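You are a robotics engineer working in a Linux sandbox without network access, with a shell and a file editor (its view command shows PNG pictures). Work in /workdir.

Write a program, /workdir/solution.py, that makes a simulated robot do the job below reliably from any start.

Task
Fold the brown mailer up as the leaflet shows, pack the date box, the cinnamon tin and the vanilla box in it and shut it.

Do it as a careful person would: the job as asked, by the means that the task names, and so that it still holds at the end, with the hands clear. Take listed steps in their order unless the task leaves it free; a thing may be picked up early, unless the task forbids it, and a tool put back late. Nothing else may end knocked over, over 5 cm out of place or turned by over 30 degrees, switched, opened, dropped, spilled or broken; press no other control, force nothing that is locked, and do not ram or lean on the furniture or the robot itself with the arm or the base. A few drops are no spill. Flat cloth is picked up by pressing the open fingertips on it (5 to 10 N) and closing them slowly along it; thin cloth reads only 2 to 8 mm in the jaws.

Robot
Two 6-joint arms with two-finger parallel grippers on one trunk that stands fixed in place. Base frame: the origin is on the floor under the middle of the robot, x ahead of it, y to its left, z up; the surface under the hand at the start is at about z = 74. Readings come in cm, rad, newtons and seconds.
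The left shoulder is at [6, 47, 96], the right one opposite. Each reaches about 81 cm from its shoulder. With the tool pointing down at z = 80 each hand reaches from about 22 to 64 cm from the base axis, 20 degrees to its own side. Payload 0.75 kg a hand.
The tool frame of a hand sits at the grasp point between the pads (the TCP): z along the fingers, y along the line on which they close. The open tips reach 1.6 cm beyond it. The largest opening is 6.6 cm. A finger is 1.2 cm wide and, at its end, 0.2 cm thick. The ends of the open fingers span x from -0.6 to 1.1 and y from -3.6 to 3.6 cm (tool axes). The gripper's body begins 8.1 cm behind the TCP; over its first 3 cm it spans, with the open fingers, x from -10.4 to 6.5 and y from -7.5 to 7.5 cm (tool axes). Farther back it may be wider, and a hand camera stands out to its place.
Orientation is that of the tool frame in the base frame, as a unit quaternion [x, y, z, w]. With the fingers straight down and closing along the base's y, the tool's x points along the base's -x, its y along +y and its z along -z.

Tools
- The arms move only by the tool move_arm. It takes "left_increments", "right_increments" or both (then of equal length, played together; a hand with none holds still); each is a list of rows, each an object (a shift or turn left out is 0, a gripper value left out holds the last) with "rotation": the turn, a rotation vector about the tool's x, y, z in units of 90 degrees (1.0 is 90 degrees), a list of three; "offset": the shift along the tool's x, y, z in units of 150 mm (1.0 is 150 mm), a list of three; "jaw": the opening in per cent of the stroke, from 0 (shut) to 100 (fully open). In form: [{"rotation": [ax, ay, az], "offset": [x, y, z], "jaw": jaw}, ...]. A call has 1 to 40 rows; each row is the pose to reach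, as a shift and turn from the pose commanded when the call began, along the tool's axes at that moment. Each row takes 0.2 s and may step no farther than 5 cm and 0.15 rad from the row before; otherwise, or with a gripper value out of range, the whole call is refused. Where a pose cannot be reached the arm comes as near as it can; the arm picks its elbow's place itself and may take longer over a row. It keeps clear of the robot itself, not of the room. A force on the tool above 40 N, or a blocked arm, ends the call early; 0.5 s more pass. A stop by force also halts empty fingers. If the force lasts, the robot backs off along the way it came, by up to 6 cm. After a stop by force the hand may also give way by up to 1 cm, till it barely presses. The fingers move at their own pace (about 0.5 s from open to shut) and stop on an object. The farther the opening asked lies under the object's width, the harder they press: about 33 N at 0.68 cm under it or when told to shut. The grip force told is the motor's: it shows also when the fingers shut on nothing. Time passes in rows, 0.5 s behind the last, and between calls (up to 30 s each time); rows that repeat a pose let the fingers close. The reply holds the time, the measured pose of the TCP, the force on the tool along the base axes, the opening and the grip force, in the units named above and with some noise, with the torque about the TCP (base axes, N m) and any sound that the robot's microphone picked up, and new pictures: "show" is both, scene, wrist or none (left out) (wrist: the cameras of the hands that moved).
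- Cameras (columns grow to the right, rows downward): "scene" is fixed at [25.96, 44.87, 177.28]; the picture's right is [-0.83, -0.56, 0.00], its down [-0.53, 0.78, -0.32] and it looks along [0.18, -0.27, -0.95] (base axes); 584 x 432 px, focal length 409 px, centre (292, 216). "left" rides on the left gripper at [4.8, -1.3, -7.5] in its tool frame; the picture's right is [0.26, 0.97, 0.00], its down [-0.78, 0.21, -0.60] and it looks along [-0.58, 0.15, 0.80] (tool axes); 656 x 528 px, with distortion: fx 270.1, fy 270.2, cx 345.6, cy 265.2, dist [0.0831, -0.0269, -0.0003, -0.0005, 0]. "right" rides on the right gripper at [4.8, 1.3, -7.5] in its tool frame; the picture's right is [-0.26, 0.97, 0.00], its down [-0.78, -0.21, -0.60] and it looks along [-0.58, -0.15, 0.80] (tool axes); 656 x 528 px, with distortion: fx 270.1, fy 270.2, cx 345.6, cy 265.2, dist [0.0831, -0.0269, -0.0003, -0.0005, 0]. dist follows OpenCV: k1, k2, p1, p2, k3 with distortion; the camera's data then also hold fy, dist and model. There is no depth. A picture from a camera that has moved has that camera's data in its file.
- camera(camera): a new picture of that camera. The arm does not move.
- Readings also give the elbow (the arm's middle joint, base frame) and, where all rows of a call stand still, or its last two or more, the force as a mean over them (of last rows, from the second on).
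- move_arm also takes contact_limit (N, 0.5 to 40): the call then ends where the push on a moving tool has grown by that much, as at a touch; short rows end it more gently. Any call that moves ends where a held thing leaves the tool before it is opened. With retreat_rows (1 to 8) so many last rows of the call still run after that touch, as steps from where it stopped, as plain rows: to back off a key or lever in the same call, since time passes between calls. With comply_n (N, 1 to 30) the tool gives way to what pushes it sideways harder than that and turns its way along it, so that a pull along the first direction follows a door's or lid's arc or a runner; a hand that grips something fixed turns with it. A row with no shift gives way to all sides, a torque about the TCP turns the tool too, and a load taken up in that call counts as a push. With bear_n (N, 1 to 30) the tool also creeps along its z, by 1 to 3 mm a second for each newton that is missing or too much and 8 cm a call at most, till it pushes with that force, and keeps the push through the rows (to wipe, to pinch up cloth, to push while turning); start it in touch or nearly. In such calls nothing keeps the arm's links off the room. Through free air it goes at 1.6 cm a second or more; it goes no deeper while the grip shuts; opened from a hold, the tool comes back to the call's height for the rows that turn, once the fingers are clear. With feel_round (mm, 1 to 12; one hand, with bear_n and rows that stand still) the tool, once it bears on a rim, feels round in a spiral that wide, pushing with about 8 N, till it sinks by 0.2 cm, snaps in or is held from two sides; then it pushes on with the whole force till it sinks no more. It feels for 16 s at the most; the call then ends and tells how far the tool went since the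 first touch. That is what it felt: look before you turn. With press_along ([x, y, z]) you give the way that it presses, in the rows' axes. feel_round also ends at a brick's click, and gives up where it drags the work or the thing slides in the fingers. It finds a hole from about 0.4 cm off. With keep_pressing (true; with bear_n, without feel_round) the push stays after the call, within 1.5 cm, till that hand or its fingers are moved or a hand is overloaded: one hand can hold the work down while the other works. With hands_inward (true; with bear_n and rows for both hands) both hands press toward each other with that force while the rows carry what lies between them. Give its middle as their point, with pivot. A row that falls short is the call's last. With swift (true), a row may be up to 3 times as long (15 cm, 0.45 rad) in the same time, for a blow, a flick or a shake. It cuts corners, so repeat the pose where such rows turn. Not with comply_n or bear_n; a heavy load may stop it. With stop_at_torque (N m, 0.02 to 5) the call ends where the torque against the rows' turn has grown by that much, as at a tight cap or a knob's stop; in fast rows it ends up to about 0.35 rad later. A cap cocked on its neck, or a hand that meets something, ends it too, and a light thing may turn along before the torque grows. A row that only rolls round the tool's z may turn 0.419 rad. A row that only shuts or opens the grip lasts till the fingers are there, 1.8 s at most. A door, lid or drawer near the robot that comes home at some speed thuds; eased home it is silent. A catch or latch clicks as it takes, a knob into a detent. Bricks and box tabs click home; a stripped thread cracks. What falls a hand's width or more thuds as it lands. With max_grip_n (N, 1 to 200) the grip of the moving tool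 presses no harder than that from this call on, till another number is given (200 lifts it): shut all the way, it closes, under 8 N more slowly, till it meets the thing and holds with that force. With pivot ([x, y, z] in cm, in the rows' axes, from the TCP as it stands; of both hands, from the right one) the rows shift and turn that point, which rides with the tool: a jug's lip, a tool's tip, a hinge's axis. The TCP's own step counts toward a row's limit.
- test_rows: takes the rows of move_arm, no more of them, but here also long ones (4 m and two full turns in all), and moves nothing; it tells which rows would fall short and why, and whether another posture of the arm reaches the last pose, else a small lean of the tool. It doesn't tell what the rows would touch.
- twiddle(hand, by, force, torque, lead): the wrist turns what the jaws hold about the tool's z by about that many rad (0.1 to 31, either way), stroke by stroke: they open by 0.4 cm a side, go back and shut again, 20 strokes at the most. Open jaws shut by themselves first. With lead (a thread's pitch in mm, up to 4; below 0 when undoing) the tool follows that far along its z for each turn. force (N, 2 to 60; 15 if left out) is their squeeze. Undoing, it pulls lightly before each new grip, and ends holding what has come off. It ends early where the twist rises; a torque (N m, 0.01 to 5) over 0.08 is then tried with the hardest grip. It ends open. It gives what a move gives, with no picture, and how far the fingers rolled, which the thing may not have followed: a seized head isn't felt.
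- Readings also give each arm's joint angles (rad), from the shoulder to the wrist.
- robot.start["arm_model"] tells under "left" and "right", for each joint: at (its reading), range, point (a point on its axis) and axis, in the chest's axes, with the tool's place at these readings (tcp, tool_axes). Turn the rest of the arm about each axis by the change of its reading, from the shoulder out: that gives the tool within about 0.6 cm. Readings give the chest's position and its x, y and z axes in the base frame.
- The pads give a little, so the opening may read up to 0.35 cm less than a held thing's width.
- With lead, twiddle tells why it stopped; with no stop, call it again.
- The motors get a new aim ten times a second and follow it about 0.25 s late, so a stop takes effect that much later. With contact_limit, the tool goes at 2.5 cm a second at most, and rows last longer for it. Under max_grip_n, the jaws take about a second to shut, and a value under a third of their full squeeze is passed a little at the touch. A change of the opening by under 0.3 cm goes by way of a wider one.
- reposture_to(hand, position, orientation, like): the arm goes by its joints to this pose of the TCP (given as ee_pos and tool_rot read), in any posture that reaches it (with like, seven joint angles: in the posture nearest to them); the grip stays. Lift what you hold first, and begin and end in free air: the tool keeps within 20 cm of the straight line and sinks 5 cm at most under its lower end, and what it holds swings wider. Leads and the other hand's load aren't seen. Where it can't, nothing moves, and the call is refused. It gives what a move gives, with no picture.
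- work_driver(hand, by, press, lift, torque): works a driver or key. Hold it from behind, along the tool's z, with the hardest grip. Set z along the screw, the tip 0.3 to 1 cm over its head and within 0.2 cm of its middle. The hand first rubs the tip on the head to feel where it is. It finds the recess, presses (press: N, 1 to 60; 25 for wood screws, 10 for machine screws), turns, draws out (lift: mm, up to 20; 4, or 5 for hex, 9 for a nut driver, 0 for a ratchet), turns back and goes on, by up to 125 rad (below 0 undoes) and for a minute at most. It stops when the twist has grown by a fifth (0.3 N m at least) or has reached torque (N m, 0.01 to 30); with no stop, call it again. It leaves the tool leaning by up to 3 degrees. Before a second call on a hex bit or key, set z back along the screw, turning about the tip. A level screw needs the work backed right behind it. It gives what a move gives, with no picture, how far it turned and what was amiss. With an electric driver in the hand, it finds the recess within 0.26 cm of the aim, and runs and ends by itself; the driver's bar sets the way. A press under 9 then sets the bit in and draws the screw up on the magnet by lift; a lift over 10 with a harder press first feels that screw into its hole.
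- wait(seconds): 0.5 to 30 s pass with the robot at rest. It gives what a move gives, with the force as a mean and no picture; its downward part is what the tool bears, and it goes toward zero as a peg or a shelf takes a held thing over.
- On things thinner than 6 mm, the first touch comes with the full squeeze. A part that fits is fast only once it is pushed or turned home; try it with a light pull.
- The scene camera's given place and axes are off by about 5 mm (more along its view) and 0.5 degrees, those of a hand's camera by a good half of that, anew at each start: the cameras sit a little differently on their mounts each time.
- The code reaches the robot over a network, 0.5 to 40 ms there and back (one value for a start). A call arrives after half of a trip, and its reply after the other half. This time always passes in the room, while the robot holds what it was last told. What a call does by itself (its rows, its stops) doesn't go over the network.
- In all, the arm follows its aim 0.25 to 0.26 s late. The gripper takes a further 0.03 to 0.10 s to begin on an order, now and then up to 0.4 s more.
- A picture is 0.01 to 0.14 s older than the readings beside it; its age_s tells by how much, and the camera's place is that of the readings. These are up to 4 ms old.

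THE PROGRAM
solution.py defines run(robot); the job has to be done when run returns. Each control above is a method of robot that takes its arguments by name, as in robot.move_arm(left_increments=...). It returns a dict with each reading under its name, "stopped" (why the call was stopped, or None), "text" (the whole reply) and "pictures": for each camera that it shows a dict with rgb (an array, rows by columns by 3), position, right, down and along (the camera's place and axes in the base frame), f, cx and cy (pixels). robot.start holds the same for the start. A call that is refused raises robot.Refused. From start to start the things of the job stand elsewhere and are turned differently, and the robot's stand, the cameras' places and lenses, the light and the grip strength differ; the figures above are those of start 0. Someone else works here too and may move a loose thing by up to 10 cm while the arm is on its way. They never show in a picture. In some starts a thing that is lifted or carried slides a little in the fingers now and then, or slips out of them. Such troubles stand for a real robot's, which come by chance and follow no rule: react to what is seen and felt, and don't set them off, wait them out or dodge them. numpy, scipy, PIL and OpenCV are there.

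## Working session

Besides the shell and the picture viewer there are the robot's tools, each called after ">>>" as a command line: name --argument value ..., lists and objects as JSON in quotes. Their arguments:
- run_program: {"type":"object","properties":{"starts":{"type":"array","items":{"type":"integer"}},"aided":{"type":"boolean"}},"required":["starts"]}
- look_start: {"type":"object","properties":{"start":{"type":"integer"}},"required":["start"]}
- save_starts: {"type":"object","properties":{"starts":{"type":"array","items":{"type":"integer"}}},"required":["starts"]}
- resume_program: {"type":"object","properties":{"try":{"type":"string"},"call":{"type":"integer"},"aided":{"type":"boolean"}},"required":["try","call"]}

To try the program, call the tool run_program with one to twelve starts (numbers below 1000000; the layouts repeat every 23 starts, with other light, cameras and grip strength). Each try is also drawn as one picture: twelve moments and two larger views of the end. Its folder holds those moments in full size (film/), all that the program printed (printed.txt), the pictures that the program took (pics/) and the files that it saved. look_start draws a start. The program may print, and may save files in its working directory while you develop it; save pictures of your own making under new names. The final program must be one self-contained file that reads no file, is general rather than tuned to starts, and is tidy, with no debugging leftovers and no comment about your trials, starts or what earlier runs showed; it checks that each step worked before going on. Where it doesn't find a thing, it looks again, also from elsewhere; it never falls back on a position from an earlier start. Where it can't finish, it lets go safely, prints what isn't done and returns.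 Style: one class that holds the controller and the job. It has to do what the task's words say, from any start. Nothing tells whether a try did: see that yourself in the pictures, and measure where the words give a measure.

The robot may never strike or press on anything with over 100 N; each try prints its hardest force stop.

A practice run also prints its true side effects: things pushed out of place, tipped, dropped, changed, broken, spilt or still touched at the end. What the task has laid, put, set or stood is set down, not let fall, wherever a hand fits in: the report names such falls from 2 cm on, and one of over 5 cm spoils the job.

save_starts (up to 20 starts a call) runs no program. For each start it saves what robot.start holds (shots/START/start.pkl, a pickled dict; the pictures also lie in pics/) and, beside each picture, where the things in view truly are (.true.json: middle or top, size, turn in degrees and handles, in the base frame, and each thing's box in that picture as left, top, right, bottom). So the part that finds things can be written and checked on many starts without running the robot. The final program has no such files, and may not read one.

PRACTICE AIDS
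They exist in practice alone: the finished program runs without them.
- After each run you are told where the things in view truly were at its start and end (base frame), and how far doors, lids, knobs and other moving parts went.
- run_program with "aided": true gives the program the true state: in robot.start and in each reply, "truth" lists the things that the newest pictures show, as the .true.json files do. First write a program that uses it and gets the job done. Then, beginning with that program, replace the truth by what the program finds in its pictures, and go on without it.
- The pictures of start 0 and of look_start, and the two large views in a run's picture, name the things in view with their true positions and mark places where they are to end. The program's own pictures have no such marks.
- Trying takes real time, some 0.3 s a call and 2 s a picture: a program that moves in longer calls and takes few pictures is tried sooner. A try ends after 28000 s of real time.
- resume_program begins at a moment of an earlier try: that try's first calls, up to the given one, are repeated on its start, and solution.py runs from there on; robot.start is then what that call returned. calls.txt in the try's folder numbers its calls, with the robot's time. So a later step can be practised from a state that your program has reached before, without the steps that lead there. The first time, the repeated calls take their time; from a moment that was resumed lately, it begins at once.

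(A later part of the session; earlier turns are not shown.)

```bash
cd /workdir; for s in 5 21; do echo "=== $s"; cut -c1-230 runs/061_start$s/log.txt | head -70; done
```

```text
=== 5
   [56] _reached (36.0 28.3 -67) moved [0.  0.1 0. ] [0. 0. 0.] 
== ck s1 call 56 t=60
   [60] touch_down (36.0 28.2 -67) moved [0.1 0.  0. ] [0. 0. 0.] 
   [68] scoop_ear (36.0 28.3 -67) moved [0. 0. 0.] [0. 0. 0.] 
   [87] ploughed 23 l tip [-13.2  11.6   5.7] err [ 0.1  0.1 -0.2] F [-0.  -0.9 -1.7] w 6.58
   [88] scoop_ear (36.1 28.1 -67) moved [0.2 0.  0. ] [0. 0. 0.]   ERR [ 0.  -0.1 -0.1] [0. 0. 0.] Lbackear 16 not 23
   [101] crease_back (41.3 28.9 -103) moved [-1.   0.1  0.1] [-1.  0.  3.] back=89
   [110] creased 170 l tip [-10.7   1.9   2.9] err [-0.1  0.4  0.7] F [ 1.3  0.8 31. ] w 0.36
   [116] crease_back (41.8 28.5 -102) moved [0.2 0.6 0.6] [ 1. -3.  1.] back=93
   [124] crease_back (36.9 26.5 -94) moved [0.4 0.9 0. ] [0. 0. 4.] back=93 Lbackear=-12 Rbackear=-41
== ck s2 call 124 t=179
   [129] begin (36.9 26.5 -94) moved [0. 0. 0.] [0. 0. 0.] 
   [132] rock_back (36.7 26.3 -94) moved [ 0.2 -0.1  0.1] [0. 0. 0.] 
   [134] rock_back (37.6 25.7 -90) moved [ 0.5  0.6 -2. ] [35. -9.  0.] back=36  ERR [-1.6 -0.4  1.8] [-13. -11.  -7.] back 20 not 36 Lbackear 5 not 33 Louter 7 not 0 Rbackear 3 not -15
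!! [134] t=199 the left wall locked: the mailer's front does not rise (lock_side>raise_front>rock_back)
== ck f134 call 134 t=199
   [142] recover (38.3 24.3 -85) moved [ 1.1  1.3 -2.6] [13.  7.  6.] front=3 back=39 flap=3 Lfrontear=5 Lbackear=-3 Louter=5 Ltop=-3 Linner=-2 Lwing=5 Rfrontear=9 Rbackear=-3 Router=-0 Rtop=-0 Rinner=0 Rwing=6  ERR [ 0.1  0.  -0.
   [148] begin (38.3 24.3 -85) moved [0. 0. 0.] [0. 0. 0.] 
   [153] crease_back (42.6 28.2 -96) moved [-0.6  1.5  0.7] [ 3.  2. 10.] back=86  ERR [-0.1  0.  -0.2] [0. 0. 0.] Lbackear -10 not 0 Rbackear -11 not -3
   [163] creased 176 l tip [-10.8   3.2   2.5] err [-0.3  0.5  0.9] F [-1.6 -1.7 30.5] w 0.31
   [169] crease_back (41.7 28.7 -102) moved [-0.4 -0.9  0.6] [ 2. -2. -6.] back=89  ERR [-0.2  0.  -0.2] [2. 2. 0.] Lbackear -5 not -10
   [177] crease_back (37.5 26.1 -91) moved [0.7 1.6 0. ] [0. 0. 7.] back=89 Lbackear=-14 Rbackear=-39
   [182] begin (37.5 26.1 -91) moved [0. 0. 0.] [0. 0. 0.] 
   [185] rock_back (37.2 26.0 -90) moved [ 0.1 -0.3  0.3] [-2.  0.  1.]   ERR [ 0.1 -0.2  0.2] [-2.  0.  0.] 
   [187] rock_back (37.6 26.2 -90) moved [0.6 1.7 0.1] [1. 0. 8.]   ERR [ 0.   0.  -0.1] [1. 1. 0.] Lbackear -23 not -15
   [189] rock_back (37.1 26.3 -92) moved [0.5 1.2 0.1] [-1.  0.  6.]   ERR [0. 0. 0.] [-1.  0.  0.] Lbackear -29 not -23
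   [191] rock_back (37.5 25.5 -89) moved [ 0.8  1.3 -3.3] [37. -3.  2.] back=31  ERR [-1.1 -0.2  0.5] [-10.  -5.  -4.] back 17 not 31 Lbackear 7 not 33 Louter 8 not 0 Rbackear 2 not -15
!! [191] t=323 the left wall locked: the mailer's front does not rise (lock_side>raise_front>rock_back)
== ck f191 call 191 t=323
   [199] recover (37.9 24.6 -86) moved [ 0.9  0.5 -1.2] [10.  1.  3.] front=4 back=36 flap=6 Lfrontear=-2 Lbackear=-3 Louter=0 Ltop=-1 Linner=2 Lwing=8 Rfrontear=-1 Rbackear=-8 Router=3 Rtop=-3 Rinner=-1 Rwing=4  ERR [ 0.   0.  -0
   [205] begin (37.9 24.6 -85) moved [0. 0. 0.] [0. 0. 0.] 
   [210] crease_back (42.5 27.1 -96) moved [0.4 1.7 0.5] [ 3.  1. 10.] back=86  ERR [ 0.  -0.1 -0.5] [-1.  0.  0.] Lbackear -10 not 0
   [220] creased 176 l tip [-11.5   3.    3.1] err [-0.4  0.7  0.8] F [-0.1  2.  30.9] w 0.4
   [226] crease_back (40.0 29.7 -112) moved [-2.3 -2.8  2.4] [  8.  -9. -15.] back=82  ERR [-1.  -0.3 -0.6] [10.  4.  1.] back 92 not 82 Lbackear 5 not -10 Ltop 6 not 0 Rbackear -30 not -40
   [234] crease_back (38.5 25.6 -92) moved [1.  2.7 0. ] [0. 0. 6.] back=85 Lbackear=-5 Rbackear=-27
   [239] begin (38.5 25.6 -92) moved [0. 0. 0.] [0. 0. 0.] 
   [242] rock_back (38.4 25.6 -92) moved [ 0.  -0.1  0.1] [-1.  0.  0.] 
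   [244] rock_back (37.8 25.8 -88) moved [0.9 1.9 0.1] [ 0.  1. 10.]   ERR [0.  0.  0.1] [0. 0. 0.] Lbackear -14 not -5
   [246] rock_back (37.7 25.9 -88) moved [0.9 1.9 0.1] [ 0.  0. 10.]   ERR [0. 0. 0.] [0. 0. 0.] Lbackear -24 not -15
   [248] rock_back (37.7 25.8 -88) moved [1.  1.9 0.1] [ 0.  1. 10.]   ERR [0.1 0.  0.1] [0. 1. 0.] Lbackear -34 not -24
!! [248] t=440 the left wall locked: the left hand cannot reach (lock_side>raise_front>rock_back>leg)
== ck f248 call 248 t=440
   [257] recover (37.9 25.8 -90) moved [ 0.   0.2 -0.1] [ 0. -1. -2.] front=9 back=86 flap=1 Lfrontear=-2 Lbackear=-13 Louter=0 Ltop=3 Linner=-0 Lwing=1 Rfrontear=3 Rbackear=-30 Router=5 Rtop=-0 Rinner=0 Rwing=-0  ERR [ 0.1 -0.1  
   [263] begin (38.0 25.9 -90) moved [-0.1  0.1  0. ] [0. 0. 0.] 
   [266] rock_back (37.9 25.8 -90) moved [0. 0. 0.] [0. 0. 1.] 
   [268] rock_back (37.6 26.1 -89) moved [0.7 1.8 0.1] [0. 1. 9.]   ERR [0. 0. 0.] [0. 0. 0.] Lbackear -22 not -13
   [270] rock_back (37.6 26.0 -89) moved [0.8 1.7 0.2] [-1.  0.  9.]   ERR [0.  0.  0.2] [-1.  0.  0.] Lbackear -31 not -23
   [272] rock_back (37.1 26.1 -91) moved [0.7 1.2 0.1] [0. 0. 7.]   ERR [0.1 0.  0. ] [0. 0. 0.] Lbackear -37 not -31
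!! [272] t=478 the left wall locked: the left hand cannot reach (lock_side>raise_front>rock_back>leg)
== ck f272 call 272 t=478
   [281] recover (37.2 26.0 -95) moved [ 0.1  0.1 -0.1] [ 0.  0. -4.] front=6 back=87 flap=1 Lfrontear=6 Lbackear=-11 Louter=5 Ltop=-2 Linner=0 Lwing=1 Rfrontear=9 Rbackear=-33 Router=-1 Rtop=15 Rinner=0 Rwing=1  ERR [ 0.4 -0.1  0
   [287] begin (37.3 26.4 -95) moved [-0.3  0.   0. ] [0. 0. 0.] 
   [290] rock_back (37.2 26.4 -95) moved [-0.3  0.   0.1] [0. 0. 1.] 
   [292] rock_back (40.0 26.0 -94) moved [0.1 0.6 0.7] [ 0. -1.  0.] back=72  ERR [0.1 0.2 0. ] [0. 0. 0.] Rbackear -2 not -15
   [305] raise_front (38.0 26.3 -93) moved [-0.2  0.   0. ] [0. 0. 1.] back=67 Lbackear=6 Rbackear=-10  ERR [ 0.1 -0.1 -0.4] [3. 0. 0.] front 85 not 91
   [308] raise_front (36.5 26.6 -99) moved [0.4 0.5 0. ] [ 0.  0. -1.] 
   [317] fold_ear (36.5 26.3 -100) moved [0.2 0.1 0. ] [ 0.  0. -1.] back=76 Lbackear=90
   [329] fold_ear (36.7 26.3 -100) moved [0.  0.2 0. ] [0. 0. 0.] Lfrontear=98
   [331] raise_flap (36.0 26.7 -99) moved [-0.2 -0.8 -0.1] [2. 2. 1.]   ERR [-0.1  0.  -0.4] [3. 1. 0.] front 78 not 83
   [342] raise_flap (36.1 26.4 -99) moved [ 0.  -0.5  0. ] [0. 0. 0.] Louter=43
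   [358] rolled: clicks 0 l tip [-10.2  -1.2   3.4] err [-0.1 -0.2 -0.2] F [-0.7  1.3  0.2] w 0.78
   [363] roll_side (36.1 26.6 -99) moved [-0.1  0.   0. ] [0. 0. 0.] back=83 Louter=54 Ltop=6 Linner=95  ERR [ 0.1 -0.1 -0.1] [0. 0. 0.] Lfrontear 90 not 98 Linner 72 not 95
!! [363] t=666 the left wall locked: the left wall is not locked (lock_side>roll_side)
== ck f363 call 363 t=666
=== 21
   [48] _reached (49.5 30.8 6) moved [0. 0. 0.] [0. 0. 0.] 
== ck s1 call 48 t=52
   [52] touch_down (49.5 30.8 6) moved [-0.1  0.   0. ] [0. 0. 0.] 
   [63] fetch (34.6 24.9 -50) moved [ 1.3 -0.9  0. ] [ 0.  0. 18.] 
   [67] touch_down (34.6 25.0 -50) moved [-0.1  0.1  0. ] [0. 0. 0.] 
   [73] scoop_ear (34.7 25.1 -50) moved [-0.1  0.2  0. ] [0. 0. 0.] 
   [90] ploughed 7 l tip [-14.2  11.    5.2] err [-0.1  0.1 -0. ] F [ 1.1  1.5 -1.5] w 6.62
   [103] ploughed 7 l tip [-14.1   9.9   2.6] err [ 0.1 -0.  -0.1] F [ 1.7  1.2 -2. ] w 6.62
   [116] ploughed 7 l tip [-14.   10.2   3.4] err [-0.1 -0.1  0. ] F [ 0.7  0.6 -1.7] w 6.62
   [117] scoop_ear (35.3 23.9 -48) moved [ 1.3 -0.4  0. ] [0. 0. 2.]   ERR [-0.2 -0.1 -0.1] [0. 0. 0.] Lbackear 17 not 7
   [131] crease_back (42.5 28.0 -96) moved [-0.4  1.5  0.1] [ 0.  0. 10.] back=89  ERR [-0.1 -0.1  0. ] [0. 0. 0.] Lbackear -10 not 0
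   [139] creased 170 l tip [-10.6   2.    2.9] err [-0.   0.5  0.8] F [-0.3 -2.3 29. ] w 0.29
   [145] crease_back (41.8 27.9 -101) moved [ 0.2 -0.7  0.4] [ 3.  0. -5.] back=90  ERR [ 0.3  0.  -0.3] [3. 4. 0.] 
   [153] crease_back (37.6 27.8 -93) moved [0.  1.7 0. ] [0. 0. 5.] back=91 Lbackear=-10 Rbackear=-41  ERR [-0.1 -0.2  0. ] [0. 0. 0.] Lbackear -16 not -10
== ck s2 call 153 t=220
   [158] begin (37.6 27.8 -93) moved [0. 0. 0.] [0. 0. 0.]   ERR [-0.1 -0.2  0. ] [0. 0. 0.] Lbackear -16 not -10
   [161] rock_back (37.6 27.4 -92) moved [0.3 0.  0.1] [1. 0. 1.] 
   [163] rock_back (37.1 27.3 -93) moved [0.5 1.2 0.5] [1. 2. 5.]   ERR [ 0.2 -0.2  0.4] [1. 3. 0.] Lbackear -16 not -11
   [165] rock_back (37.9 25.2 -81) moved [ 2.1  2.1 -3.4] [48. -2. 12.] back=16  ERR [ 0.  -0.1 -0.1] [ 1. -1.  0.] Lbackear 6 not 33 Louter 9 not 0 Rbackear 2 not -15
!! [165] t=242 the left wall locked: the mailer's front does not rise (lock_side>raise_front>rock_back)
== ck f165 call 165 t=242
   [173] recover (38.0 25.2 -81) moved [ 0.   0.1 -0.6] [-1. -3. -1.] front=-6 back=36 flap=2 Lfrontear=-0 Lbackear=-3 Louter=6 Ltop=0 Linner=0 Lwing=3 Rfrontear=3 Rbackear=-6 Router=-0 Rtop=1 Rinner=0 Rwing=-0  ERR [ 0.  -0.2 -0.
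   [179] begin (38.0 25.3 -81) moved [0.  0.1 0. ] [0. 0. 0.] 
   [184] crease_back (43.0 26.1 -92) moved [1.2 2.5 0.6] [ 5.  0. 14.] back=84  ERR [ 0.1 -0.2 -0.5] [ 0. -1.  0.] Lbackear -13 not 0 Rbackear -11 not -6
   [194] creased 176 l tip [-11.8   3.1   3.3] err [-0.3  0.7  0.7] F [-0.5 -0.  29.4] w 0.41
   [200] crease_back (39.4 28.2 -113) moved [-1.9 -3.7  3. ] [ -8. -12. -22.] back=98  ERR [ 0.1 -0.2 -0.4] [-6. -1.  0.] back 92 not 98 Lbackear 6 not -13 Ltop 6 not 0 Rbackear -30 not -40
   [208] crease_back (35.3 28.7 -101) moved [-0.6 -0.8  0. ] [ 0.  0. -3.] back=91 Lbackear=-4 Rbackear=-35
   [213] begin (35.3 28.7 -101) moved [0. 0. 0.] [0. 0. 0.] 
   [216] rock_back (35.1 28.7 -100) moved [ 0.  -0.2  0.1] [0. 0. 1.]   ERR [ 0.  -0.2  0. ] [0. 0. 0.] Rbackear -30 not -35
   [218] rock_back (37.6 28.2 -98) moved [0.1 0.5 0.3] [ 2. -1.  1.] back=72  ERR [0.  0.1 0. ] [0. 0. 0.] Rbackear -3 not -15
   [231] raise_front (35.9 28.7 -98) moved [-0.3  0.   0. ] [0. 0. 0.] back=66 Lbackear=3 Rbackear=-9  ERR [-0.1 -0.1 -0.4] [3. 0. 0.] front 86 not 91
   [233] raise_front (35.8 28.7 -98) moved [ 0.  -0.1  0. ] [0. 0. 0.] 
   [242] fold_ear (36.0 28.8 -98) moved [-0.1  0.1  0. ] [0. 0. 0.] back=74 Lbackear=93  ERR [-0.2 -0.1 -0.1] [0. 0. 0.] Rbackear -14 not -9
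   [254] fold_ear (36.0 28.7 -98) moved [0.1 0.  0. ] [0. 0. 0.] Lfrontear=98  ERR [-0.1 -0.1 -0.1] [0. 0. 0.] Rbackear -14 not -9
   [256] raise_flap (35.8 28.5 -98) moved [ 0.3 -0.3  0. ] [1. 1. 0.]   ERR [ 0.  -0.1 -0.4] [2. 0. 0.] front 78 not 83
   [267] raise_flap (36.1 28.4 -98) moved [0.3 0.1 0. ] [0. 0. 0.] back=78 Louter=43  ERR [-0.1 -0.1 -0.1] [0. 0. 0.] Rbackear -14 not -9
   [283] rolled: clicks 0 l tip [-10.1  -1.2   3.5] err [-0.1 -0.2 -0.1] F [ 0.4  2.8 -2.4] w 0.81
   [288] roll_side (36.0 28.6 -98) moved [-0.2 -0.1  0. ] [0. 0. 0.] back=83 Louter=49 Ltop=76 Linner=28  ERR [-0.1 -0.2 -0.1] [0. 0. 0.] Lfrontear 90 not 98 Linner 72 not 28 Rbackear -14 not -9
!! [288] t=505 the left wall locked: the left wall is not locked (lock_side>roll_side)
== ck f288 call 288 t=505
   [292] recover (36.0 28.6 -98) moved [0. 0. 0.] [0. 0. 0.] front=92 back=83 flap=-0 Lfrontear=98 Lbackear=91 Louter=49 Ltop=76 Linner=28 Lwing=-0 Rfrontear=0 Rbackear=-11 Router=3 Rtop=-1 Rinner=-1 Rwing=3  ERR [-0.1 -0.2 -0.1] 
   [297] STOPPED stopped in row 5 (left hand): the force on the tool passed its limit at 45 N (the readings are from after the stop); the commanded pose is now the measured one
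!! [297] t=527 the left wall locked: stopped in row 5 (left hand): the force on the tool passed its limit at 45 N (the readings (lock_side>roll_side)
== ck f297 call 297 t=527
   [306] recover (38.1 28.6 -93) moved [-0.3  2.   0. ] [0. 0. 5.] front=56 back=89 flap=-17 Lfrontear=98 Lbackear=92 Louter=35 Ltop=80 Linner=29 Lwing=-16 Rfrontear=-1 Rbackear=-8 Router=-2 Rtop=9 Rinner=6 Rwing=-6  ERR [-0.2 -0.
   [313] touch_down (38.3 28.5 -94) moved [0.2 0.3 0. ] [ 0.  0. -1.]   ERR [-0.1 -0.2  0. ] [0. 0. 0.] Rbackear -14 not -9
   [325] fetch (37.4 27.8 -98) moved [0.  1.4 0. ] [0. 0. 0.] back=85  ERR [ 0.  -0.2  0. ] [0. 0. 0.] Lfrontear 90 not 98 Lbackear 84 not 92 Louter 41 not 35 Ltop 34 not 80 Linner 71 not 29
   [332] touch_down (37.4 27.8 -98) moved [0. 0. 0.] [0. 0. 0.]   ERR [ 0.  -0.2  0. ] [0. 0. 0.] Lfrontear 90 not 98 Lbackear 84 not 92 Louter 41 not 35 Ltop 34 not 80 Linner 71 not 29
   [345] fetch (36.5 28.1 -98) moved [-0.1  0.5  0. ] [0. 0. 0.]   ERR [ 0.  -0.2  0. ] [0. 0. 0.] Lfrontear 90 not 98 Lbackear 84 not 92 Louter 42 not 35 Ltop 34 not 80 Linner 71 not 29
   [352] touch_down (36.5 28.1 -98) moved [0. 0. 0.] [0. 0. 0.]   ERR [ 0.  -0.2  0. ] [0. 0. 0.] Lfrontear 90 not 98 Lbackear 84 not 92 Louter 42 not 35 Ltop 34 not 80 Linner 71 not 29
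   [365] fetch (36.3 28.1 -98) moved [-0.2  0.2  0. ] [0. 0. 0.]   ERR [-0.1 -0.2  0. ] [0. 0. 0.] Lfrontear 90 not 98 Lbackear 84 not 92 Louter 42 not 35 Ltop 34 not 80 Linner 71 not 29
   [371] touch_down (36.4 28.1 -98) moved [0.  0.1 0. ] [0. 0. 0.]   ERR [-0.1 -0.1  0. ] [0. 0. 0.] Rbackear -14 not -9
   [383] fetch (36.2 28.1 -98) moved [-0.1  0.2  0. ] [0. 0. 0.]   ERR [ 0.  -0.2  0. ] [0. 0. 0.] Lfrontear 90 not 98 Lbackear 84 not 92 Louter 42 not 35 Ltop 34 not 80 Linner 71 not 29
!! [383] t=648 the left wall locked: the mailer is out of reach (lock_side>raise_front>fetch)
== ck f383 call 383 t=648
   [390] recover (36.3 28.0 -98) moved [0.  0.1 0. ] [0. 0. 0.] front=53 back=85 flap=-1 Lfrontear=97 Lbackear=93 Louter=35 Ltop=80 Linner=29 Lwing=0 Rfrontear=1 Rbackear=-12 Router=-1 Rtop=0 Rinner=0 Rwing=2  ERR [ 0.  -0.1  0. ]
   [397] touch_down (36.3 28.0 -98) moved [0. 0. 0.] [0. 0. 0.]   ERR [ 0.1 -0.1  0. ] [0. 0. 0.] Rbackear -14 not -9
   [409] fetch (36.2 28.1 -98) moved [-0.1  0.2  0. ] [0. 0. 0.]   ERR [ 0.1 -0.2  0. ] [0. 0. 0.] Lfrontear 90 not 97 Lbackear 84 not 93 Louter 42 not 35 Ltop 34 not 80 Linner 71 not 29
!! [410] t=693 the left wall locked: it found no way there; nothing moved (lock_side>raise_front>fetch>touch_down>travel>swing>f>call>_answer)
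== ck f410 call 410 t=693
```

```bash
cd /workdir; for s in 0 1 3 7; do echo "=== $s"; cut -c1-210 runs/061_start$s/log.txt | grep -v "touch_down\|begin (\|== ck f" | head -34; done
```

```text
=== 0
   [55] _reached (35.4 30.4 -90) moved [0.1 0.  0. ] [0. 0. 0.] 
== ck s1 call 55 t=59
   [66] scoop_ear (35.4 30.6 -90) moved [-0.2  0.   0. ] [0. 0. 0.] 
   [87] ploughed 22 l tip [-13.3  11.7   6. ] err [0.  0.3 0.2] F [ 0.9 -1.3 -1. ] w 6.61
   [88] scoop_ear (35.4 30.4 -91) moved [0.2 0.  0. ] [0. 0. 0.]   ERR [-0.1  0.  -0.1] [0. 0. 0.] Lbackear 16 not 22
   [102] crease_back (41.4 31.9 -104) moved [-0.9  0.1  0.2] [ 0. -1.  2.] back=88
!! [103] t=128 the back wall up: the right hand cannot get to its work (crease_back>begin)
   [113] recover (38.7 31.5 -97) moved [ 1.  -2.5  0. ] [0. 0. 7.] front=-0 back=40 flap=-3 Lfrontear=-6 Lbackear=15 Louter=9 Ltop=-16 Linner=1 Lwing=-0 Rfrontear=12 Rbackear=0 Router=-2 Rtop=14 Rinner=-6 Rwing
!! [122] t=166 the back wall up: the left back ear is not in the left hand (crease_back>scoop_ear>grip)
   [131] recover (36.9 28.0 -94) moved [ 3.7 -1.4  0. ] [0. 0. 2.] front=-0 back=39 flap=-22 Lfrontear=3 Lbackear=12 Louter=-0 Ltop=-1 Linner=-0 Lwing=0 Rfrontear=3 Rbackear=1 Router=2 Rtop=0 Rinner=-0 Rwing=-5
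   [142] crease_back (39.1 31.4 -116) moved [ 0.1 -2.   0.2] [ -1.   0. -10.] back=93  ERR [0.  0.  0.1] [-1. -1.  0.] back 88 not 93 flap -0 not -22 Lbackear 9 not 0
   [153] creased 176 l tip [-12.3   2.1   4.7] err [-0.6  0.7  0.8] F [-3.7  3.5 30.7] w 0.38
   [159] crease_back (38.5 31.4 -120) moved [ 0.3 -0.5  1.4] [ 0. -8. -5.] back=94  ERR [ 0.1  0.  -0.6] [0. 0. 0.] flap 0 not -22 Rbackear -34 not -40
   [167] crease_back (35.0 31.6 -105) moved [-1.  -1.2  0. ] [ 0.  0. -7.] back=88 Lbackear=3 Rbackear=-42  ERR [0. 0. 0.] [0. 0. 0.] flap 0 not -22
== ck s2 call 167 t=263
   [175] rock_back (34.8 31.6 -105) moved [ 0.  -0.2  0.1] [0. 0. 0.]   ERR [-0.1  0.   0.1] [0. 0. 0.] flap 0 not -22 Rbackear -34 not -42
   [177] rock_back (34.9 31.6 -105) moved [-0.9 -1.3  0.2] [-1.  0. -7.]   ERR [-0.1  0.   0.1] [-1.  0.  0.] flap 0 not -22 Lbackear 9 not 3 Rbackear -34 not -42
   [179] rock_back (37.9 31.3 -104) moved [-0.5  0.2  1.3] [-2. -3. -2.] back=77  ERR [-0.2  0.   0.2] [ 0. -1. -1.] flap 0 not -22
!! [179] t=285 the left wall locked: the right hand cannot get to its work (lock_side>raise_front>pinch>begin)
   [187] recover (37.6 33.4 -111) moved [-2.3  3.3 -4. ] [49.  6. -5.] front=10 back=71 flap=2 Lfrontear=9 Lbackear=6 Louter=8 Ltop=-13 Linner=6 Lwing=0 Rfrontear=4 Rbackear=-18 Router=3 Rtop=-0 Rinner=1 Rwing=
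   [195] rock_back (37.4 33.3 -110) moved [ 0.2 -0.1  0. ] [0. 0. 0.] 
   [197] rock_back (35.8 29.0 -99) moved [ 0.1 -0.2  0.1] [ 0. -1. -1.] 
   [199] rock_back (39.4 29.0 -100) moved [-0.6  0.3  1.9] [-12.   0.  -2.] back=62  ERR [-0.1  0.2 -0.8] [ 8.  0. -1.] back 72 not 62 Rbackear -6 not -15
   [212] raise_front (36.4 29.6 -99) moved [-0.2 -0.2  0. ] [0. 0. 1.] back=67 Lbackear=8 Rbackear=-10
   [214] raise_front (36.4 29.7 -99) moved [-0.1  0.   0. ] [0. 0. 0.] 
   [223] fold_ear (36.6 29.7 -100) moved [0.  0.2 0. ] [ 0.  0. -1.] back=74 Lbackear=93
   [235] fold_ear (36.7 29.4 -101) moved [0.3 0.2 0. ] [ 0.  0. -1.] Lfrontear=93
   [237] raise_flap (36.5 29.1 -100) moved [ 0.3 -0.2 -0.1] [3. 1. 1.]   ERR [ 0.1  0.1 -0.6] [5. 0. 0.] front 77 not 83
   [248] raise_flap (36.9 28.9 -101) moved [0.4 0.3 0. ] [0. 0. 0.] Louter=42
   [264] rolled: clicks 0 l tip [-10.1  -1.    3.5] err [-0.  -0.  -0.1] F [-0.1  3.2  0.1] w 0.78
   [269] roll_side (36.9 29.1 -100) moved [-0.2 -0.1  0. ] [0. 0. 0.] back=82 Louter=48 Ltop=57 Linner=53  ERR [-0.1 -0.1 -0.1] [0. 0. 0.] Linner 72 not 53
!! [269] t=476 the left wall locked: the left wall is not locked (lock_side>roll_side)
   [273] recover (37.1 29.1 -100) moved [0.  0.2 0. ] [0. 0. 0.] front=88 back=83 flap=-0 Lfrontear=89 Lbackear=93 Louter=48 Ltop=56 Linner=54 Lwing=-2 Rfrontear=-1 Rbackear=-10 Router=2 Rtop=0 Rinner=-0 Rwing=
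   [289] rolled: clicks 0 l tip [-10.    0.6   4.9] err [0.1 1.6 1.3] F [0.9 6.9 9.4] w 0.18
=== 1
   [59] _reached (34.2 19.8 -79) moved [0.1 0.  0. ] [0. 0. 0.] 
== ck s1 call 59 t=66
   [70] scoop_ear (34.2 20.0 -80) moved [-0.2  0.   0. ] [0. 0. 0.] 
   [87] ploughed 19 l tip [-13.4  11.5   5.7] err [-0.   0.1 -0.1] F [ 0.3  1.1 -1.7] w 6.59
   [88] scoop_ear (34.2 19.9 -80) moved [0.1 0.  0. ] [0. 0. 0.]   ERR [-0.2  0.1 -0.1] [0. 0. 0.] Lbackear 14 not 19
   [101] crease_back (41.4 28.4 -102) moved [-0.5  0.3  0.3] [ 1. -1.  4.] back=87
   [110] creased 176 l tip [-10.8   2.    2.9] err [-0.   0.6  1. ] F [ 1.5 -2.6 31. ] w 0.46
   [116] crease_back (41.8 28.3 -102) moved [0.  0.4 0.6] [ 0. -3.  0.] back=94  ERR [-0.2  0.  -0.1] [0. 1. 0.] Lwing 8 not 0
   [124] crease_back (36.9 22.4 -92) moved [0.5 1.  0. ] [0. 0. 6.] back=93 Lbackear=-17 Rbackear=-44  ERR [0.1 0.  0. ] [1. 0. 0.] Lwing 8 not 0
== ck s2 call 124 t=181
   [132] rock_back (36.9 22.5 -92) moved [-0.1  0.   0.3] [0. 1. 0.]   ERR [0.  0.  0.2] [0. 1. 0.] Lwing 8 not 0
   [134] rock_back (37.6 19.8 -79) moved [ 2.7  0.3 -1.9] [19. -7. 11.] back=52  ERR [ 0.  -0.8  2.2] [-28.  -4.   0.] back 20 not 52 Lbackear 5 not 33 Louter 7 not 0 Lwing 8 not 0 Rbackear 3 not -15
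!! [134] t=202 the left wall locked: the right hand cannot get to its work (lock_side>raise_front>pinch>begin)
   [142] recover (38.6 20.2 -81) moved [-0.2  2.3 -2.2] [28.  0. -1.] front=-0 back=38 flap=3 Lfrontear=-0 Lbackear=-1 Louter=3 Ltop=-3 Linner=3 Lwing=5 Rfrontear=-3 Rbackear=-4 Router=-2 Rtop=3 Rinner=0 Rwing=
   [155] fetch (35.0 23.7 -73) moved [ 1.2 -0.4  0. ] [ 0.  0. -5.]   ERR [ 0.   0.  -0.1] [0. 0. 0.] Lwing 8 not 0
   [171] fetch (35.2 25.2 -69) moved [-0.1  0.2  0. ] [ 0.  0. -1.]   ERR [-0.1  0.  -0.1] [0. 0. 0.] Lwing 8 not 0
   [186] fetch (35.2 25.2 -69) moved [-0.1  0.2  0. ] [ 0.  0. -1.]   ERR [-0.1  0.1 -0.1] [0. 0. 0.] Lwing 8 not 0
   [199] fetch (35.2 25.1 -68) moved [0.  0.3 0. ] [0. 0. 0.]   ERR [-0.1  0.  -0.1] [0. 0. 0.] Lwing 8 not 0
!! [199] t=302 the left wall locked: the mailer is out of reach (lock_side>raise_front>rock_back>crease_back>scoop_ear>fetch)
   [206] recover (35.2 25.1 -68) moved [0. 0. 0.] [0. 0. 0.] front=0 back=42 flap=0 Lfrontear=-3 Lbackear=-2 Louter=3 Ltop=3 Linner=3 Lwing=6 Rfrontear=3 Rbackear=-3 Router=1 Rtop=-2 Rinner=0 Rwing=2
   [218] fetch (35.3 25.0 -68) moved [0.1 0.2 0. ] [0. 0. 0.]   ERR [ 0.   0.  -0.1] [0. 0. 0.] Lwing 8 not 0
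   [232] fetch (35.2 25.1 -68) moved [0.  0.2 0. ] [0. 0. 0.]   ERR [-0.1  0.  -0.1] [0. 0. 0.] Lwing 8 not 0
   [244] fetch (35.1 25.1 -68) moved [0.  0.1 0. ] [0. 0. 0.]   ERR [-0.1  0.  -0.1] [0. 0. 0.] Lwing 8 not 0
   [260] fetch (35.1 25.1 -68) moved [0.  0.1 0. ] [0. 0. 0.]   ERR [ 0.   0.  -0.1] [0. 0. 0.] Lwing 8 not 0
!! [260] t=393 the left wall locked: the mailer is out of reach (lock_side>raise_front>rock_back>crease_back>scoop_ear>fetch)
   [267] recover (35.1 25.1 -68) moved [0. 0. 0.] [0. 0. 0.] front=-3 back=42 flap=0 Lfrontear=2 Lbackear=-3 Louter=3 Ltop=0 Linner=0 Lwing=6 Rfrontear=3 Rbackear=-3 Router=-0 Rtop=-0 Rinner=0 Rwing=3
   [284] fetch (35.2 25.0 -68) moved [0.  0.2 0. ] [0. 0. 0.]   ERR [-0.1  0.1 -0.1] [0. 0. 0.] Lwing 8 not 0
   [299] fetch (35.1 25.1 -68) moved [-0.1  0.2  0. ] [0. 0. 0.]   ERR [-0.1  0.1 -0.1] [0. 0. 0.] Lwing 8 not 0
   [321] fetch (35.1 25.1 -68) moved [-0.1  0.1  0. ] [0. 0. 0.]   ERR [-0.1  0.1 -0.1] [0. 0. 0.] Lwing 8 not 0
   [337] fetch (35.1 25.1 -68) moved [0.  0.1 0. ] [0. 0. 0.]   ERR [-0.1  0.  -0.1] [0. 0. 0.] Lwing 8 not 0
!! [337] t=496 the left wall locked: the mailer is out of reach (lock_side>raise_front>rock_back>crease_back>scoop_ear>fetch)
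   [344] recover (35.1 25.0 -68) moved [0. 0. 0.] [0. 0. 0.] front=-3 back=42 flap=-1 Lfrontear=-3 Lbackear=-2 Louter=0 Ltop=0 Linner=0 Lwing=6 Rfrontear=3 Rbackear=-3 Router=-1 Rtop=2 Rinner=-1 Rwing=1
   [357] fetch (35.1 25.0 -68) moved [0.  0.1 0. ] [0. 0. 0.]   ERR [ 0.   0.1 -0.1] [0. 0. 0.] Lwing 8 not 0
   [372] fetch (35.0 25.1 -68) moved [-0.1  0.   0. ] [0. 0. 0.]   ERR [-0.1  0.  -0.1] [0. 0. 0.] Lwing 8 not 0
=== 3
   [62] _reached (27.8 23.4 -86) moved [-0.1  0.   0. ] [0. 0. 0.] 
== ck s1 call 62 t=68
   [73] scoop_ear (27.8 23.4 -86) moved [-0.1  0.   0. ] [0. 0. 0.] 
   [92] ploughed 25 l tip [-13.4  11.2   5.6] err [ 0.   0.1 -0.2] F [ 0.4 -0.1 -1.9] w 6.61
   [93] scoop_ear (27.8 23.1 -86) moved [0.3 0.  0. ] [0. 0. 0.]   ERR [ 0.1  0.1 -0.1] [0. 0. 0.] Lbackear 17 not 25
   [107] crease_back (40.8 29.8 -108) moved [-1.6 -0.7  0.2] [ 1.  0. -2.] back=87
   [115] creased 170 l tip [-10.5   2.2   2.9] err [-0.   0.4  0.9] F [ 1.1 -1.4 30.4] w 0.35
   [121] crease_back (42.0 28.7 -101) moved [0.6 1.5 0.3] [ 0. -2.  7.] back=93  ERR [-0.1  0.1 -0.2] [0. 1. 0.] Lbackear -5 not 2
   [129] crease_back (36.8 22.9 -96) moved [0.  0.8 0. ] [0. 0. 2.] back=94 Lbackear=-6 Rbackear=-41  ERR [0.  0.1 0. ] [1. 0. 0.] Lbackear -14 not -6
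== ck s2 call 129 t=185
   [137] rock_back (36.8 22.9 -96) moved [0.  0.  0.2] [1. 0. 0.] 
   [139] rock_back (39.4 22.4 -93) moved [0.2 0.3 0.7] [ 0. -3.  0.] back=76
   [152] raise_front (37.5 22.4 -92) moved [0. 0. 0.] [0. 0. 1.] back=74 Lbackear=6 Rbackear=-17
   [154] raise_front (37.5 22.4 -92) moved [0. 0. 0.] [0. 0. 0.] 
   [158] STOPPED stopped in row 6 (left hand): the force on the tool passed its limit at 48 N (the readings are from after the stop); the commanded pose is now the measured one
!! [158] t=238 the left wall locked: stopped in row 6 (left hand): the force on the tool passed its limit at 48 N (the readings (lock_side>fold_ear)
   [162] recover (37.6 22.4 -93) moved [0.  0.1 0. ] [ 0.  0. -1.] front=91 back=75 flap=0 Lfrontear=2 Lbackear=4 Louter=-9 Ltop=42 Linner=-9 Lwing=3 Rfrontear=-2 Rbackear=-19 Router=6 Rtop=1 Rinner=-6 Rwing=0 
   [175] fold_ear (38.0 22.0 -95) moved [0.4 0.5 0. ] [ 0.  0. -1.] back=84 Lbackear=84  ERR [ 0.4  0.  -0.3] [ 0. -1.  0.] 
   [187] fold_ear (37.9 22.1 -93) moved [-0.1 -0.2  0. ] [0. 0. 1.] Lfrontear=93  ERR [ 0.3 -0.1 -0.1] [0. 0. 0.] 
   [189] raise_flap (37.9 23.1 -94) moved [-1.  -0.5  1.7] [-14.   2.   0.]   ERR [ 0.   0.5 -0.8] [2. 0. 0.] front 62 not 83
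   [200] raise_flap (38.4 21.5 -95) moved [0.5 0.6 0. ] [ 0.  0. -2.] Louter=-6  ERR [ 0.3 -0.1  0. ] [0. 0. 0.] 
!! [200] t=346 the left wall locked: the left flap is not raised (lock_side>raise_flap)
   [204] recover (38.4 21.5 -95) moved [0. 0. 0.] [0. 0. 0.] front=91 back=82 flap=0 Lfrontear=94 Lbackear=83 Louter=-6 Ltop=42 Linner=0 Lwing=6 Rfrontear=0 Rbackear=-19 Router=7 Rtop=-2 Rinner=-6 Rwing=0  ERR 
   [207] raise_flap (38.1 23.2 -95) moved [-1.7 -0.9  1.7] [-15.   2.   1.]   ERR [-0.1  0.5 -0.9] [ 2. -1. -1.] front 61 not 83 Rbackear -14 not -19
   [218] raise_flap (38.5 21.7 -95) moved [-0.2  0.1  0. ] [0. 0. 0.] Louter=-9
!! [218] t=392 the left wall locked: the left flap is not raised (lock_side>raise_flap)
   [226] recover (40.4 21.8 -90) moved [-0.3  1.9  0. ] [0. 0. 5.] front=53 back=81 flap=-1 Lfrontear=95 Lbackear=87 Louter=-4 Ltop=15 Linner=-4 Lwing=7 Rfrontear=-1 Rbackear=-17 Router=5 Rtop=-9 Rinner=1 Rwing
   [244] fetch (38.4 22.4 -101) moved [0.2 2.4 0. ] [ 0.  0. -3.]   ERR [0.  0.1 0. ] [0. 0. 0.] Louter 0 not -9 Ltop 1 not 15 Lwing 8 not 0
   [259] fetch (36.9 22.8 -96) moved [0.1 0.9 0. ] [0. 0. 2.]   ERR [0.1 0.1 0. ] [0. 0. 0.] Louter 0 not -9 Ltop 0 not 15 Lwing 8 not 0
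   [277] fetch (36.6 23.3 -98) moved [-0.4  0.5  0. ] [0. 0. 0.]   ERR [0.  0.1 0. ] [0. 0. 0.] Louter 0 not -9 Ltop 0 not 15 Lwing 8 not 0
   [296] fetch (36.4 23.2 -98) moved [-0.2  0.4  0. ] [0. 0. 0.]   ERR [ 0.1 -0.1  0. ] [0. 0. 0.] Louter 0 not -9 Ltop 0 not 15 Lwing 8 not 0
!! [296] t=507 the left wall locked: the mailer is out of reach (lock_side>raise_front>fetch)
   [303] recover (36.4 23.2 -98) moved [0. 0. 0.] [0. 0. 0.] front=51 back=82 flap=0 Lfrontear=94 Lbackear=87 Louter=-3 Ltop=9 Linner=-0 Lwing=8 Rfrontear=2 Rbackear=-19 Router=-0 Rtop=-0 Rinner=3 Rwing=0  ERR 
   [318] fetch (36.4 23.1 -98) moved [-0.1  0.4  0. ] [0. 0. 0.]   ERR [0.1 0.1 0. ] [ 0.  0. -1.] Louter -0 not -9 Ltop 0 not 9 Lwing 8 not 0
=== 7
   [63] _reached (27.6 32.5 -93) moved [0. 0. 0.] [0. 0. 0.] 
== ck s1 call 63 t=73
   [74] scoop_ear (27.7 32.5 -93) moved [-0.1  0.1  0. ] [0. 0. 0.] 
   [95] ploughed 22 l tip [-13.5  11.4   5.8] err [-0.   0.1 -0. ] F [ 0.2 -0.6 -0.7] w 6.58
   [96] scoop_ear (27.6 32.5 -93) moved [ 0.  -0.1  0. ] [0. 0. 0.]   ERR [-0.1  0.  -0.1] [0. 0. 0.] Lbackear 16 not 22
   [110] crease_back (40.2 31.9 -113) moved [-2.1 -1.5  0. ] [ 0.  0. -7.] back=88  ERR [ 0.   0.  -0.1] [0. 0. 0.] Lbackear 7 not 0
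   [118] creased 170 l tip [-10.8   1.9   3. ] err [-0.   0.4  0.8] F [ 0.5  0.  29.5] w 0.28
   [124] crease_back (42.0 30.1 -101) moved [0.9 2.4 0.5] [-1. -2. 12.] back=95  ERR [ 0.   0.  -0.1] [-1.  1.  0.] Lbackear -5 not 7
   [132] crease_back (36.8 29.8 -95) moved [0.5 0.9 0. ] [0. 0. 3.] back=95 Lbackear=-16 Rbackear=-43
== ck s2 call 132 t=193
   [140] rock_back (36.7 29.8 -94) moved [ 0.  -0.1  0.3] [2. 0. 0.]   ERR [-0.1  0.1  0.2] [2. 0. 0.] 
   [142] rock_back (37.7 28.1 -86) moved [ 1.6  1.7 -2.7] [36. -5.  7.] back=32  ERR [-0.4  0.2  0.4] [-11.  -5.  -2.] back 19 not 32 Lbackear 6 not 33 Louter 8 not 0 Rbackear 3 not -15
!! [142] t=214 the left wall locked: the mailer's front does not rise (lock_side>raise_front>rock_back)
   [150] recover (37.7 27.9 -85) moved [ 0.2  0.2 -1.3] [11.  1.  1.] front=3 back=39 flap=5 Lfrontear=-1 Lbackear=-2 Louter=1 Ltop=-6 Linner=-0 Lwing=9 Rfrontear=3 Rbackear=0 Router=1 Rtop=-2 Rinner=3 Rwing=5 
   [161] crease_back (42.4 27.4 -96) moved [1.6 1.9 0.6] [ 4.  1. 10.] back=86  ERR [ 0.1  0.  -0.4] [0. 0. 0.] Lbackear -10 not 0 Rbackear -10 not 0
   [174] creased 176 l tip [-12.5   3.6   3.8] err [-0.5  0.9  0.7] F [-0.6 10.4 30.5] w 0.44
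   [180] crease_back (40.4 28.5 -107) moved [-0.9 -2.2  2.1] [  4.  -9. -11.] back=86  ERR [-0.1  0.  -0.5] [5. 0. 0.] Lbackear -0 not -10 Ltop 5 not 0 Rbackear -28 not -40
   [188] crease_back (38.9 28.7 -83) moved [1.4 3.1 0. ] [ 0.  0. 15.] back=87 Lbackear=-12 Rbackear=-21
   [196] rock_back (38.8 28.7 -83) moved [ 0.  -0.1  0.1] [1. 0. 0.]   ERR [0.  0.  0.1] [1. 0. 0.] Rbackear -28 not -21
   [198] rock_back (38.7 28.7 -83) moved [1.4 3.  0.1] [ 0.  0. 15.]   ERR [0.  0.1 0.1] [0. 0. 0.] Lbackear -27 not -12 Rbackear -28 not -21
   [200] rock_back (38.7 28.8 -83) moved [1.3 2.9 0.1] [-1.  0. 15.]   ERR [-0.1  0.1  0.1] [-1.  0.  0.] Lbackear -42 not -27 Rbackear -28 not -21
   [202] rock_back (38.8 28.8 -83) moved [1.3 3.  0.2] [-2.  0. 15.]   ERR [0.  0.1 0.1] [-1.  0.  0.] Lbackear -56 not -43 Rbackear -28 not -21
!! [202] t=337 the left wall locked: the left hand cannot reach (lock_side>raise_front>rock_back>leg)
   [212] recover (39.0 28.8 -86) moved [ 0.   0.2 -0.2] [ 2.  0. -3.] front=10 back=84 flap=0 Lfrontear=-6 Lbackear=-21 Louter=1 Ltop=0 Linner=-3 Lwing=4 Rfrontear=0 Rbackear=-27 Router=29 Rtop=-3 Rinner=-0 Rwi
   [221] rock_back (38.9 28.8 -85) moved [ 0.1 -0.1  0.3] [2. 0. 1.]   ERR [0.  0.  0.2] [2. 0. 0.] 
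   [223] rock_back (37.6 23.1 -93) moved [-0.3  1.5  0.1] [1. 0. 5.] 
!! [223] t=375 the left wall locked: the left hand cannot reach (lock_side>raise_front>rock_back>leg)
   [232] recover (37.6 23.1 -93) moved [ 0.   0.  -0.1] [-1.  0.  0.] front=-2 back=85 flap=0 Lfrontear=-0 Lbackear=-21 Louter=-0 Ltop=3 Linner=0 Lwing=2 Rfrontear=-4 Rbackear=-27 Router=9 Rtop=-9 Rinner=-6 Rwi
   [241] rock_back (37.5 23.3 -92) moved [-0.1 -0.1  0. ] [0. 0. 0.] 
   [243] rock_back (37.2 25.1 -91) moved [0.7 1.3 0.2] [0. 1. 7.]   ERR [-0.1  0.   0. ] [0. 0. 0.] Lbackear -27 not -21
   [245] rock_back (39.6 24.8 -90) moved [0.2 0.1 0.5] [-3. -1.  1.] back=67  ERR [-0.1  0.   0. ] [-1.  0.  0.] Rbackear -2 not -15
   [258] raise_front (37.6 24.9 -90) moved [0.  0.2 0. ] [0. 0. 0.] back=67 Lbackear=3 Rbackear=-12  ERR [-0.1 -0.1 -0.1] [0. 0. 0.] Router 0 not 9
   [261] raise_front (35.8 26.2 -98) moved [-0.2 -0.2  0. ] [0. 0. 0.] back=71  ERR [-0.1 -0.1 -0.1] [0. 0. 0.] Router 0 not 9
   [270] fold_ear (36.0 26.4 -98) moved [-0.2  0.2  0. ] [0. 0. 0.] Lbackear=93  ERR [-0.2  0.  -0.1] [0. 0. 0.] Router 0 not 9
```

```bash
cd /workdir; for s in 5 21; do echo "=== 059 $s"; cut -c1-200 runs/059_start$s/log.txt | grep -v "touch_down\|begin (\|== ck f" | head -36; done
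```

```text
=== 059 5
   [56] _reached (36.0 28.2 -67) moved [0.  0.1 0. ] [0. 0. 0.] 
== ck s1 call 56 t=61
   [67] scoop_ear (36.0 28.2 -67) moved [0. 0. 0.] [0. 0. 0.] 
   [88] ploughed 22 l tip [-13.2  11.4   5.5] err [-0.  -0.  -0.3] F [-0.2  0.4 -2.2] w 6.58
   [101] crease_back (41.1 28.4 -103) moved [-0.4  0.   0.2] [-2.  0.  3.] back=90 Lbackear=-3  ERR [ 0.2 -0.1  0.2] [-2.  0.  0.] 
   [113] crease_back (41.2 27.8 -102) moved [0.6 0.2 0.5] [-2. -2.  1.] back=95 Lwing=9 Rbackear=-42  ERR [ 0.1 -0.1  0.1] [-2.  1.  0.] 
== ck s2 call 113 t=166
   [116] raise_front (39.0 23.3 -96) moved [-0.7  0.5  0.6] [ 5. -3. -1.] back=78 Lbackear=27 Lwing=15 Rbackear=-24  ERR [ 0.   0.2 -0.1] [0. 1. 0.] Lwing 10 not 15 Rbackear -16 not -24
   [133] raise_front (37.1 23.3 -95) moved [ 0.  -0.1  0. ] [0. 0. 2.] back=76 Lbackear=5 Lwing=9 Rbackear=-18  ERR [ 0.  -0.1 -0.1] [0. 0. 0.] Rfrontear -5 not 0
   [142] fold_ear (37.2 23.1 -96) moved [0.2 0.1 0. ] [ 0.  0. -1.] back=81 Lbackear=89  ERR [ 0.1 -0.2 -0.1] [0. 0. 0.] Rtop 5 not 0
   [154] fold_ear (37.4 23.1 -96) moved [0.  0.2 0. ] [ 0.  0. -1.] Lfrontear=101  ERR [ 0.  -0.1 -0.1] [0. 0. 0.] Rtop 5 not 0 Rinner 5 not 0
   [156] raise_flap (37.3 23.2 -97) moved [-0.2 -0.3  0.2] [0. 2. 0.]   ERR [-0.1  0.1 -0.5] [2. 1. 0.] Rtop 5 not 0
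   [167] raise_flap (37.4 22.7 -97) moved [0.4 0.1 0. ] [ 0.  0. -1.] Louter=42  ERR [ 0.2 -0.1  0. ] [0. 0. 0.] Rtop 6 not 0 Rinner 5 not 0
   [177] heard: click, click
   [178] rolled: clicks 2 l tip [-10.3  -0.8   3.6] err [-0.2  0.2  0. ] F [-1.   3.9 -0.6] w 0.82
   [184] roll_side (37.5 22.9 -97) moved [-0.3  0.   0. ] [0. 0. 0.] Louter=91 Ltop=80 Linner=99  ERR [ 0.1 -0.1 -0.1] [0. 0. 0.] Lfrontear 90 not 101 Rtop 5 not 0 Rinner 5 not 0
== ck s3 call 184 t=327
   [205] bring_to (35.0 18.1 64) moved [0.1 0.1 0. ] [0. 0. 0.] front=85 back=86 Rfrontear=-3 Rbackear=-15
   [213] hold_front (35.0 18.1 64) moved [0. 0. 0.] [0. 0. 0.] 
   [221] fold_ear (35.0 18.1 64) moved [0. 0. 0.] [0. 0. 0.] Rbackear=94
   [230] fold_ear (34.8 18.1 64) moved [-0.1  0.1  0. ] [0. 0. 0.] Rfrontear=94
   [232] raise_flap (35.4 18.7 64) moved [ 0.8 -0.4 -0.1] [ 4. -2.  0.]   ERR [ 0.4  0.1 -1.2] [-1. -1.  0.] front 84 not 78
   [243] raise_flap (34.6 18.0 64) moved [-0.2  0.1  0. ] [0. 0. 0.] Router=42
   [253] heard: click, click
   [254] rolled: clicks 2 l tip [10.2 -1.1  3.7] err [ 0.1 -0.1  0.1] F [-0.1 -4.4  1.5] w 0.87
   [261] roll_side (34.6 17.7 64) moved [-0.2 -0.1  0. ] [0. 0. 0.] Router=88 Rtop=79 Rinner=105  ERR [-0.5  0.   0. ] [0. 0. 0.] Rfrontear 90 not 94 Rinner 99 not 105
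== ck s4 call 261 t=495
   [262] fold_wing (34.4 18.1 64) moved [0.2 0.3 0. ] [0. 0. 0.] Rwing=2  ERR [-0.2  0.3  0. ] [0. 0. 0.] 
   [274] fold_wing (34.5 18.0 64) moved [ 0.  -0.1  0. ] [0. 0. 0.] back=91 lid=-0 Rwing=96  ERR [-0.3  0.1  0. ] [0. 0. 0.] 
   [280] fold_wing (34.5 18.1 64) moved [0.1 0.1 0. ] [0. 0. 0.]   ERR [-0.3  0.2  0. ] [0. 0. 0.] 
== ck s5 call 280 t=538
   [289] hold_front (34.2 18.2 65) moved [0.  0.4 0. ] [0. 0. 0.] 
   [290] fold_wing (34.2 18.2 65) moved [0. 0. 0.] [0. 0. 0.] Lwing=7
   [301] fold_wing (34.2 18.3 65) moved [0. 0. 0.] [0. 0. 0.] lid=-1 Lwing=88
== ck s6 call 301 t=586
   [310] bring_to (33.0 10.8 -5) moved [ 0.  -0.2  0. ] [0. 0. 0.] front=87 back=91
=== 059 21
   [48] _reached (49.5 30.9 6) moved [0. 0. 0.] [0. 0. 0.] 
== ck s1 call 48 t=52
   [63] fetch (34.3 25.6 -52) moved [ 0.6 -1.   0. ] [ 0.  0. 16.] 
   [74] scoop_ear (34.4 25.7 -52) moved [0.  0.1 0. ] [0. 0. 0.] 
   [91] ploughed 8 l tip [-14.2  10.9   5.1] err [-0.2 -0.1 -0.1] F [ 1.7  1.4 -1.2] w 6.59
   [114] ploughed 8 l tip [-13.6  10.4   4.5] err [ 0.1 -0.1 -0.1] F [ 2.1  1.1 -1.8] w 6.6
   [130] ploughed 8 l tip [-11.2   7.8   2.7] err [-0.1 -0.1 -0.1] F [ 2.3  0.6 -1.7] w 6.6
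   [144] crease_back (41.0 27.4 -103) moved [0.6 0.1 0. ] [0. 0. 3.] back=91 lid=-4 Lbackear=-2
   [156] crease_back (39.5 28.5 -114) moved [-0.8 -1.7  1. ] [ -2.  -5. -11.] back=97 lid=-9 Lwing=-6 Rbackear=-41  ERR [-0.1 -0.1 -0.4] [-1.  1.  0.] back 90 not 97 lid -0 not -9 Lbackear 9 not 0 Lwi
== ck s2 call 156 t=220
   [159] raise_front (39.5 27.0 -93) moved [-0.5  0.8  1. ] [ 4. -5.  2.] back=81 Lbackear=39 Lwing=-7 Rbackear=-14  ERR [-0.1  0.3 -0.1] [0. 1. 0.] back 74 not 81 lid -0 not -7 Lwing 2 not -7
   [176] raise_front (37.4 27.1 -93) moved [-0.1 -0.2  0. ] [0. 0. 1.] back=77 Lbackear=6 Lwing=-1 Rbackear=-14
   [185] fold_ear (37.5 27.1 -93) moved [0.  0.1 0. ] [0. 0. 0.] back=82 Lbackear=93
   [197] fold_ear (37.6 27.1 -93) moved [0.  0.1 0. ] [0. 0. 0.] Lfrontear=97
   [199] raise_flap (37.5 26.9 -94) moved [ 0.2 -0.2  0.3] [0. 2. 0.] 
   [210] raise_flap (37.9 26.7 -94) moved [0.3 0.4 0. ] [ 0.  0. -1.] back=87 Louter=43
   [220] heard: click, click
   [221] rolled: clicks 2 l tip [-10.   -0.7   3.8] err [0.1 0.3 0.2] F [ 1.4  3.4 -0.1] w 0.83
   [227] roll_side (37.9 26.8 -94) moved [-0.1  0.   0. ] [0. 0. 0.] Louter=90 Ltop=79 Linner=100  ERR [-0.1 -0.1 -0.1] [0. 0. 0.] Lfrontear 90 not 97
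== ck s3 call 227 t=376
   [247] bring_to (35.0 18.2 64) moved [0.2 0.  0. ] [0. 0. 0.] front=84 back=86 Rfrontear=-2 Rbackear=-18
   [255] hold_front (35.0 18.2 64) moved [0. 0. 0.] [0. 0. 0.] 
   [263] fold_ear (35.0 18.2 64) moved [0. 0. 0.] [0. 0. 0.] Rbackear=91
   [272] fold_ear (35.0 18.2 64) moved [0. 0. 0.] [0. 0. 0.] Rfrontear=92
   [274] raise_flap (35.5 18.1 64) moved [ 0.2 -0.7  0.3] [-1. -2.  0.] lid=3  ERR [ 0.1 -0.2 -0.5] [-6. -1.  1.] front 84 not 78
   [286] raise_flap (34.6 18.1 64) moved [-0.2  0.4  0. ] [0. 0. 1.] lid=4 Router=44  ERR [0.1 0.  0. ] [0. 0. 0.] lid -0 not 4
   [295] heard: click, click
   [296] rolled: clicks 2 l tip [10.1 -1.1  3.6] err [ 0.1 -0.1  0. ] F [-0.5 -2.2  1.6] w 0.84
   [303] roll_side (34.6 18.5 63) moved [0.3 0.1 0. ] [ 0.  0. -1.] Router=91 Rtop=77 Rinner=99
== ck s4 call 303 t=543
   [304] fold_wing (34.4 18.3 63) moved [-0.2  0.1  0. ] [0. 0. 0.] Rwing=2  ERR [0.  0.3 0. ] [ 0.  0. -1.] 
   [316] fold_wing (34.7 18.3 64) moved [ 0.1 -0.2  0. ] [0. 0. 1.] back=94 lid=-4 Rwing=100
   [322] fold_wing (34.7 18.3 64) moved [0. 0. 0.] [0. 0. 0.] 
== ck s5 call 322 t=587
   [331] hold_front (34.7 18.5 63) moved [0.2 0.1 0. ] [ 0.  0. -1.] 
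   [332] fold_wing (34.7 18.3 64) moved [-0.1 -0.1  0. ] [0. 0. 0.] Lwing=-4  ERR [ 0.1 -0.3  0. ] [0. 0. 0.] 
```

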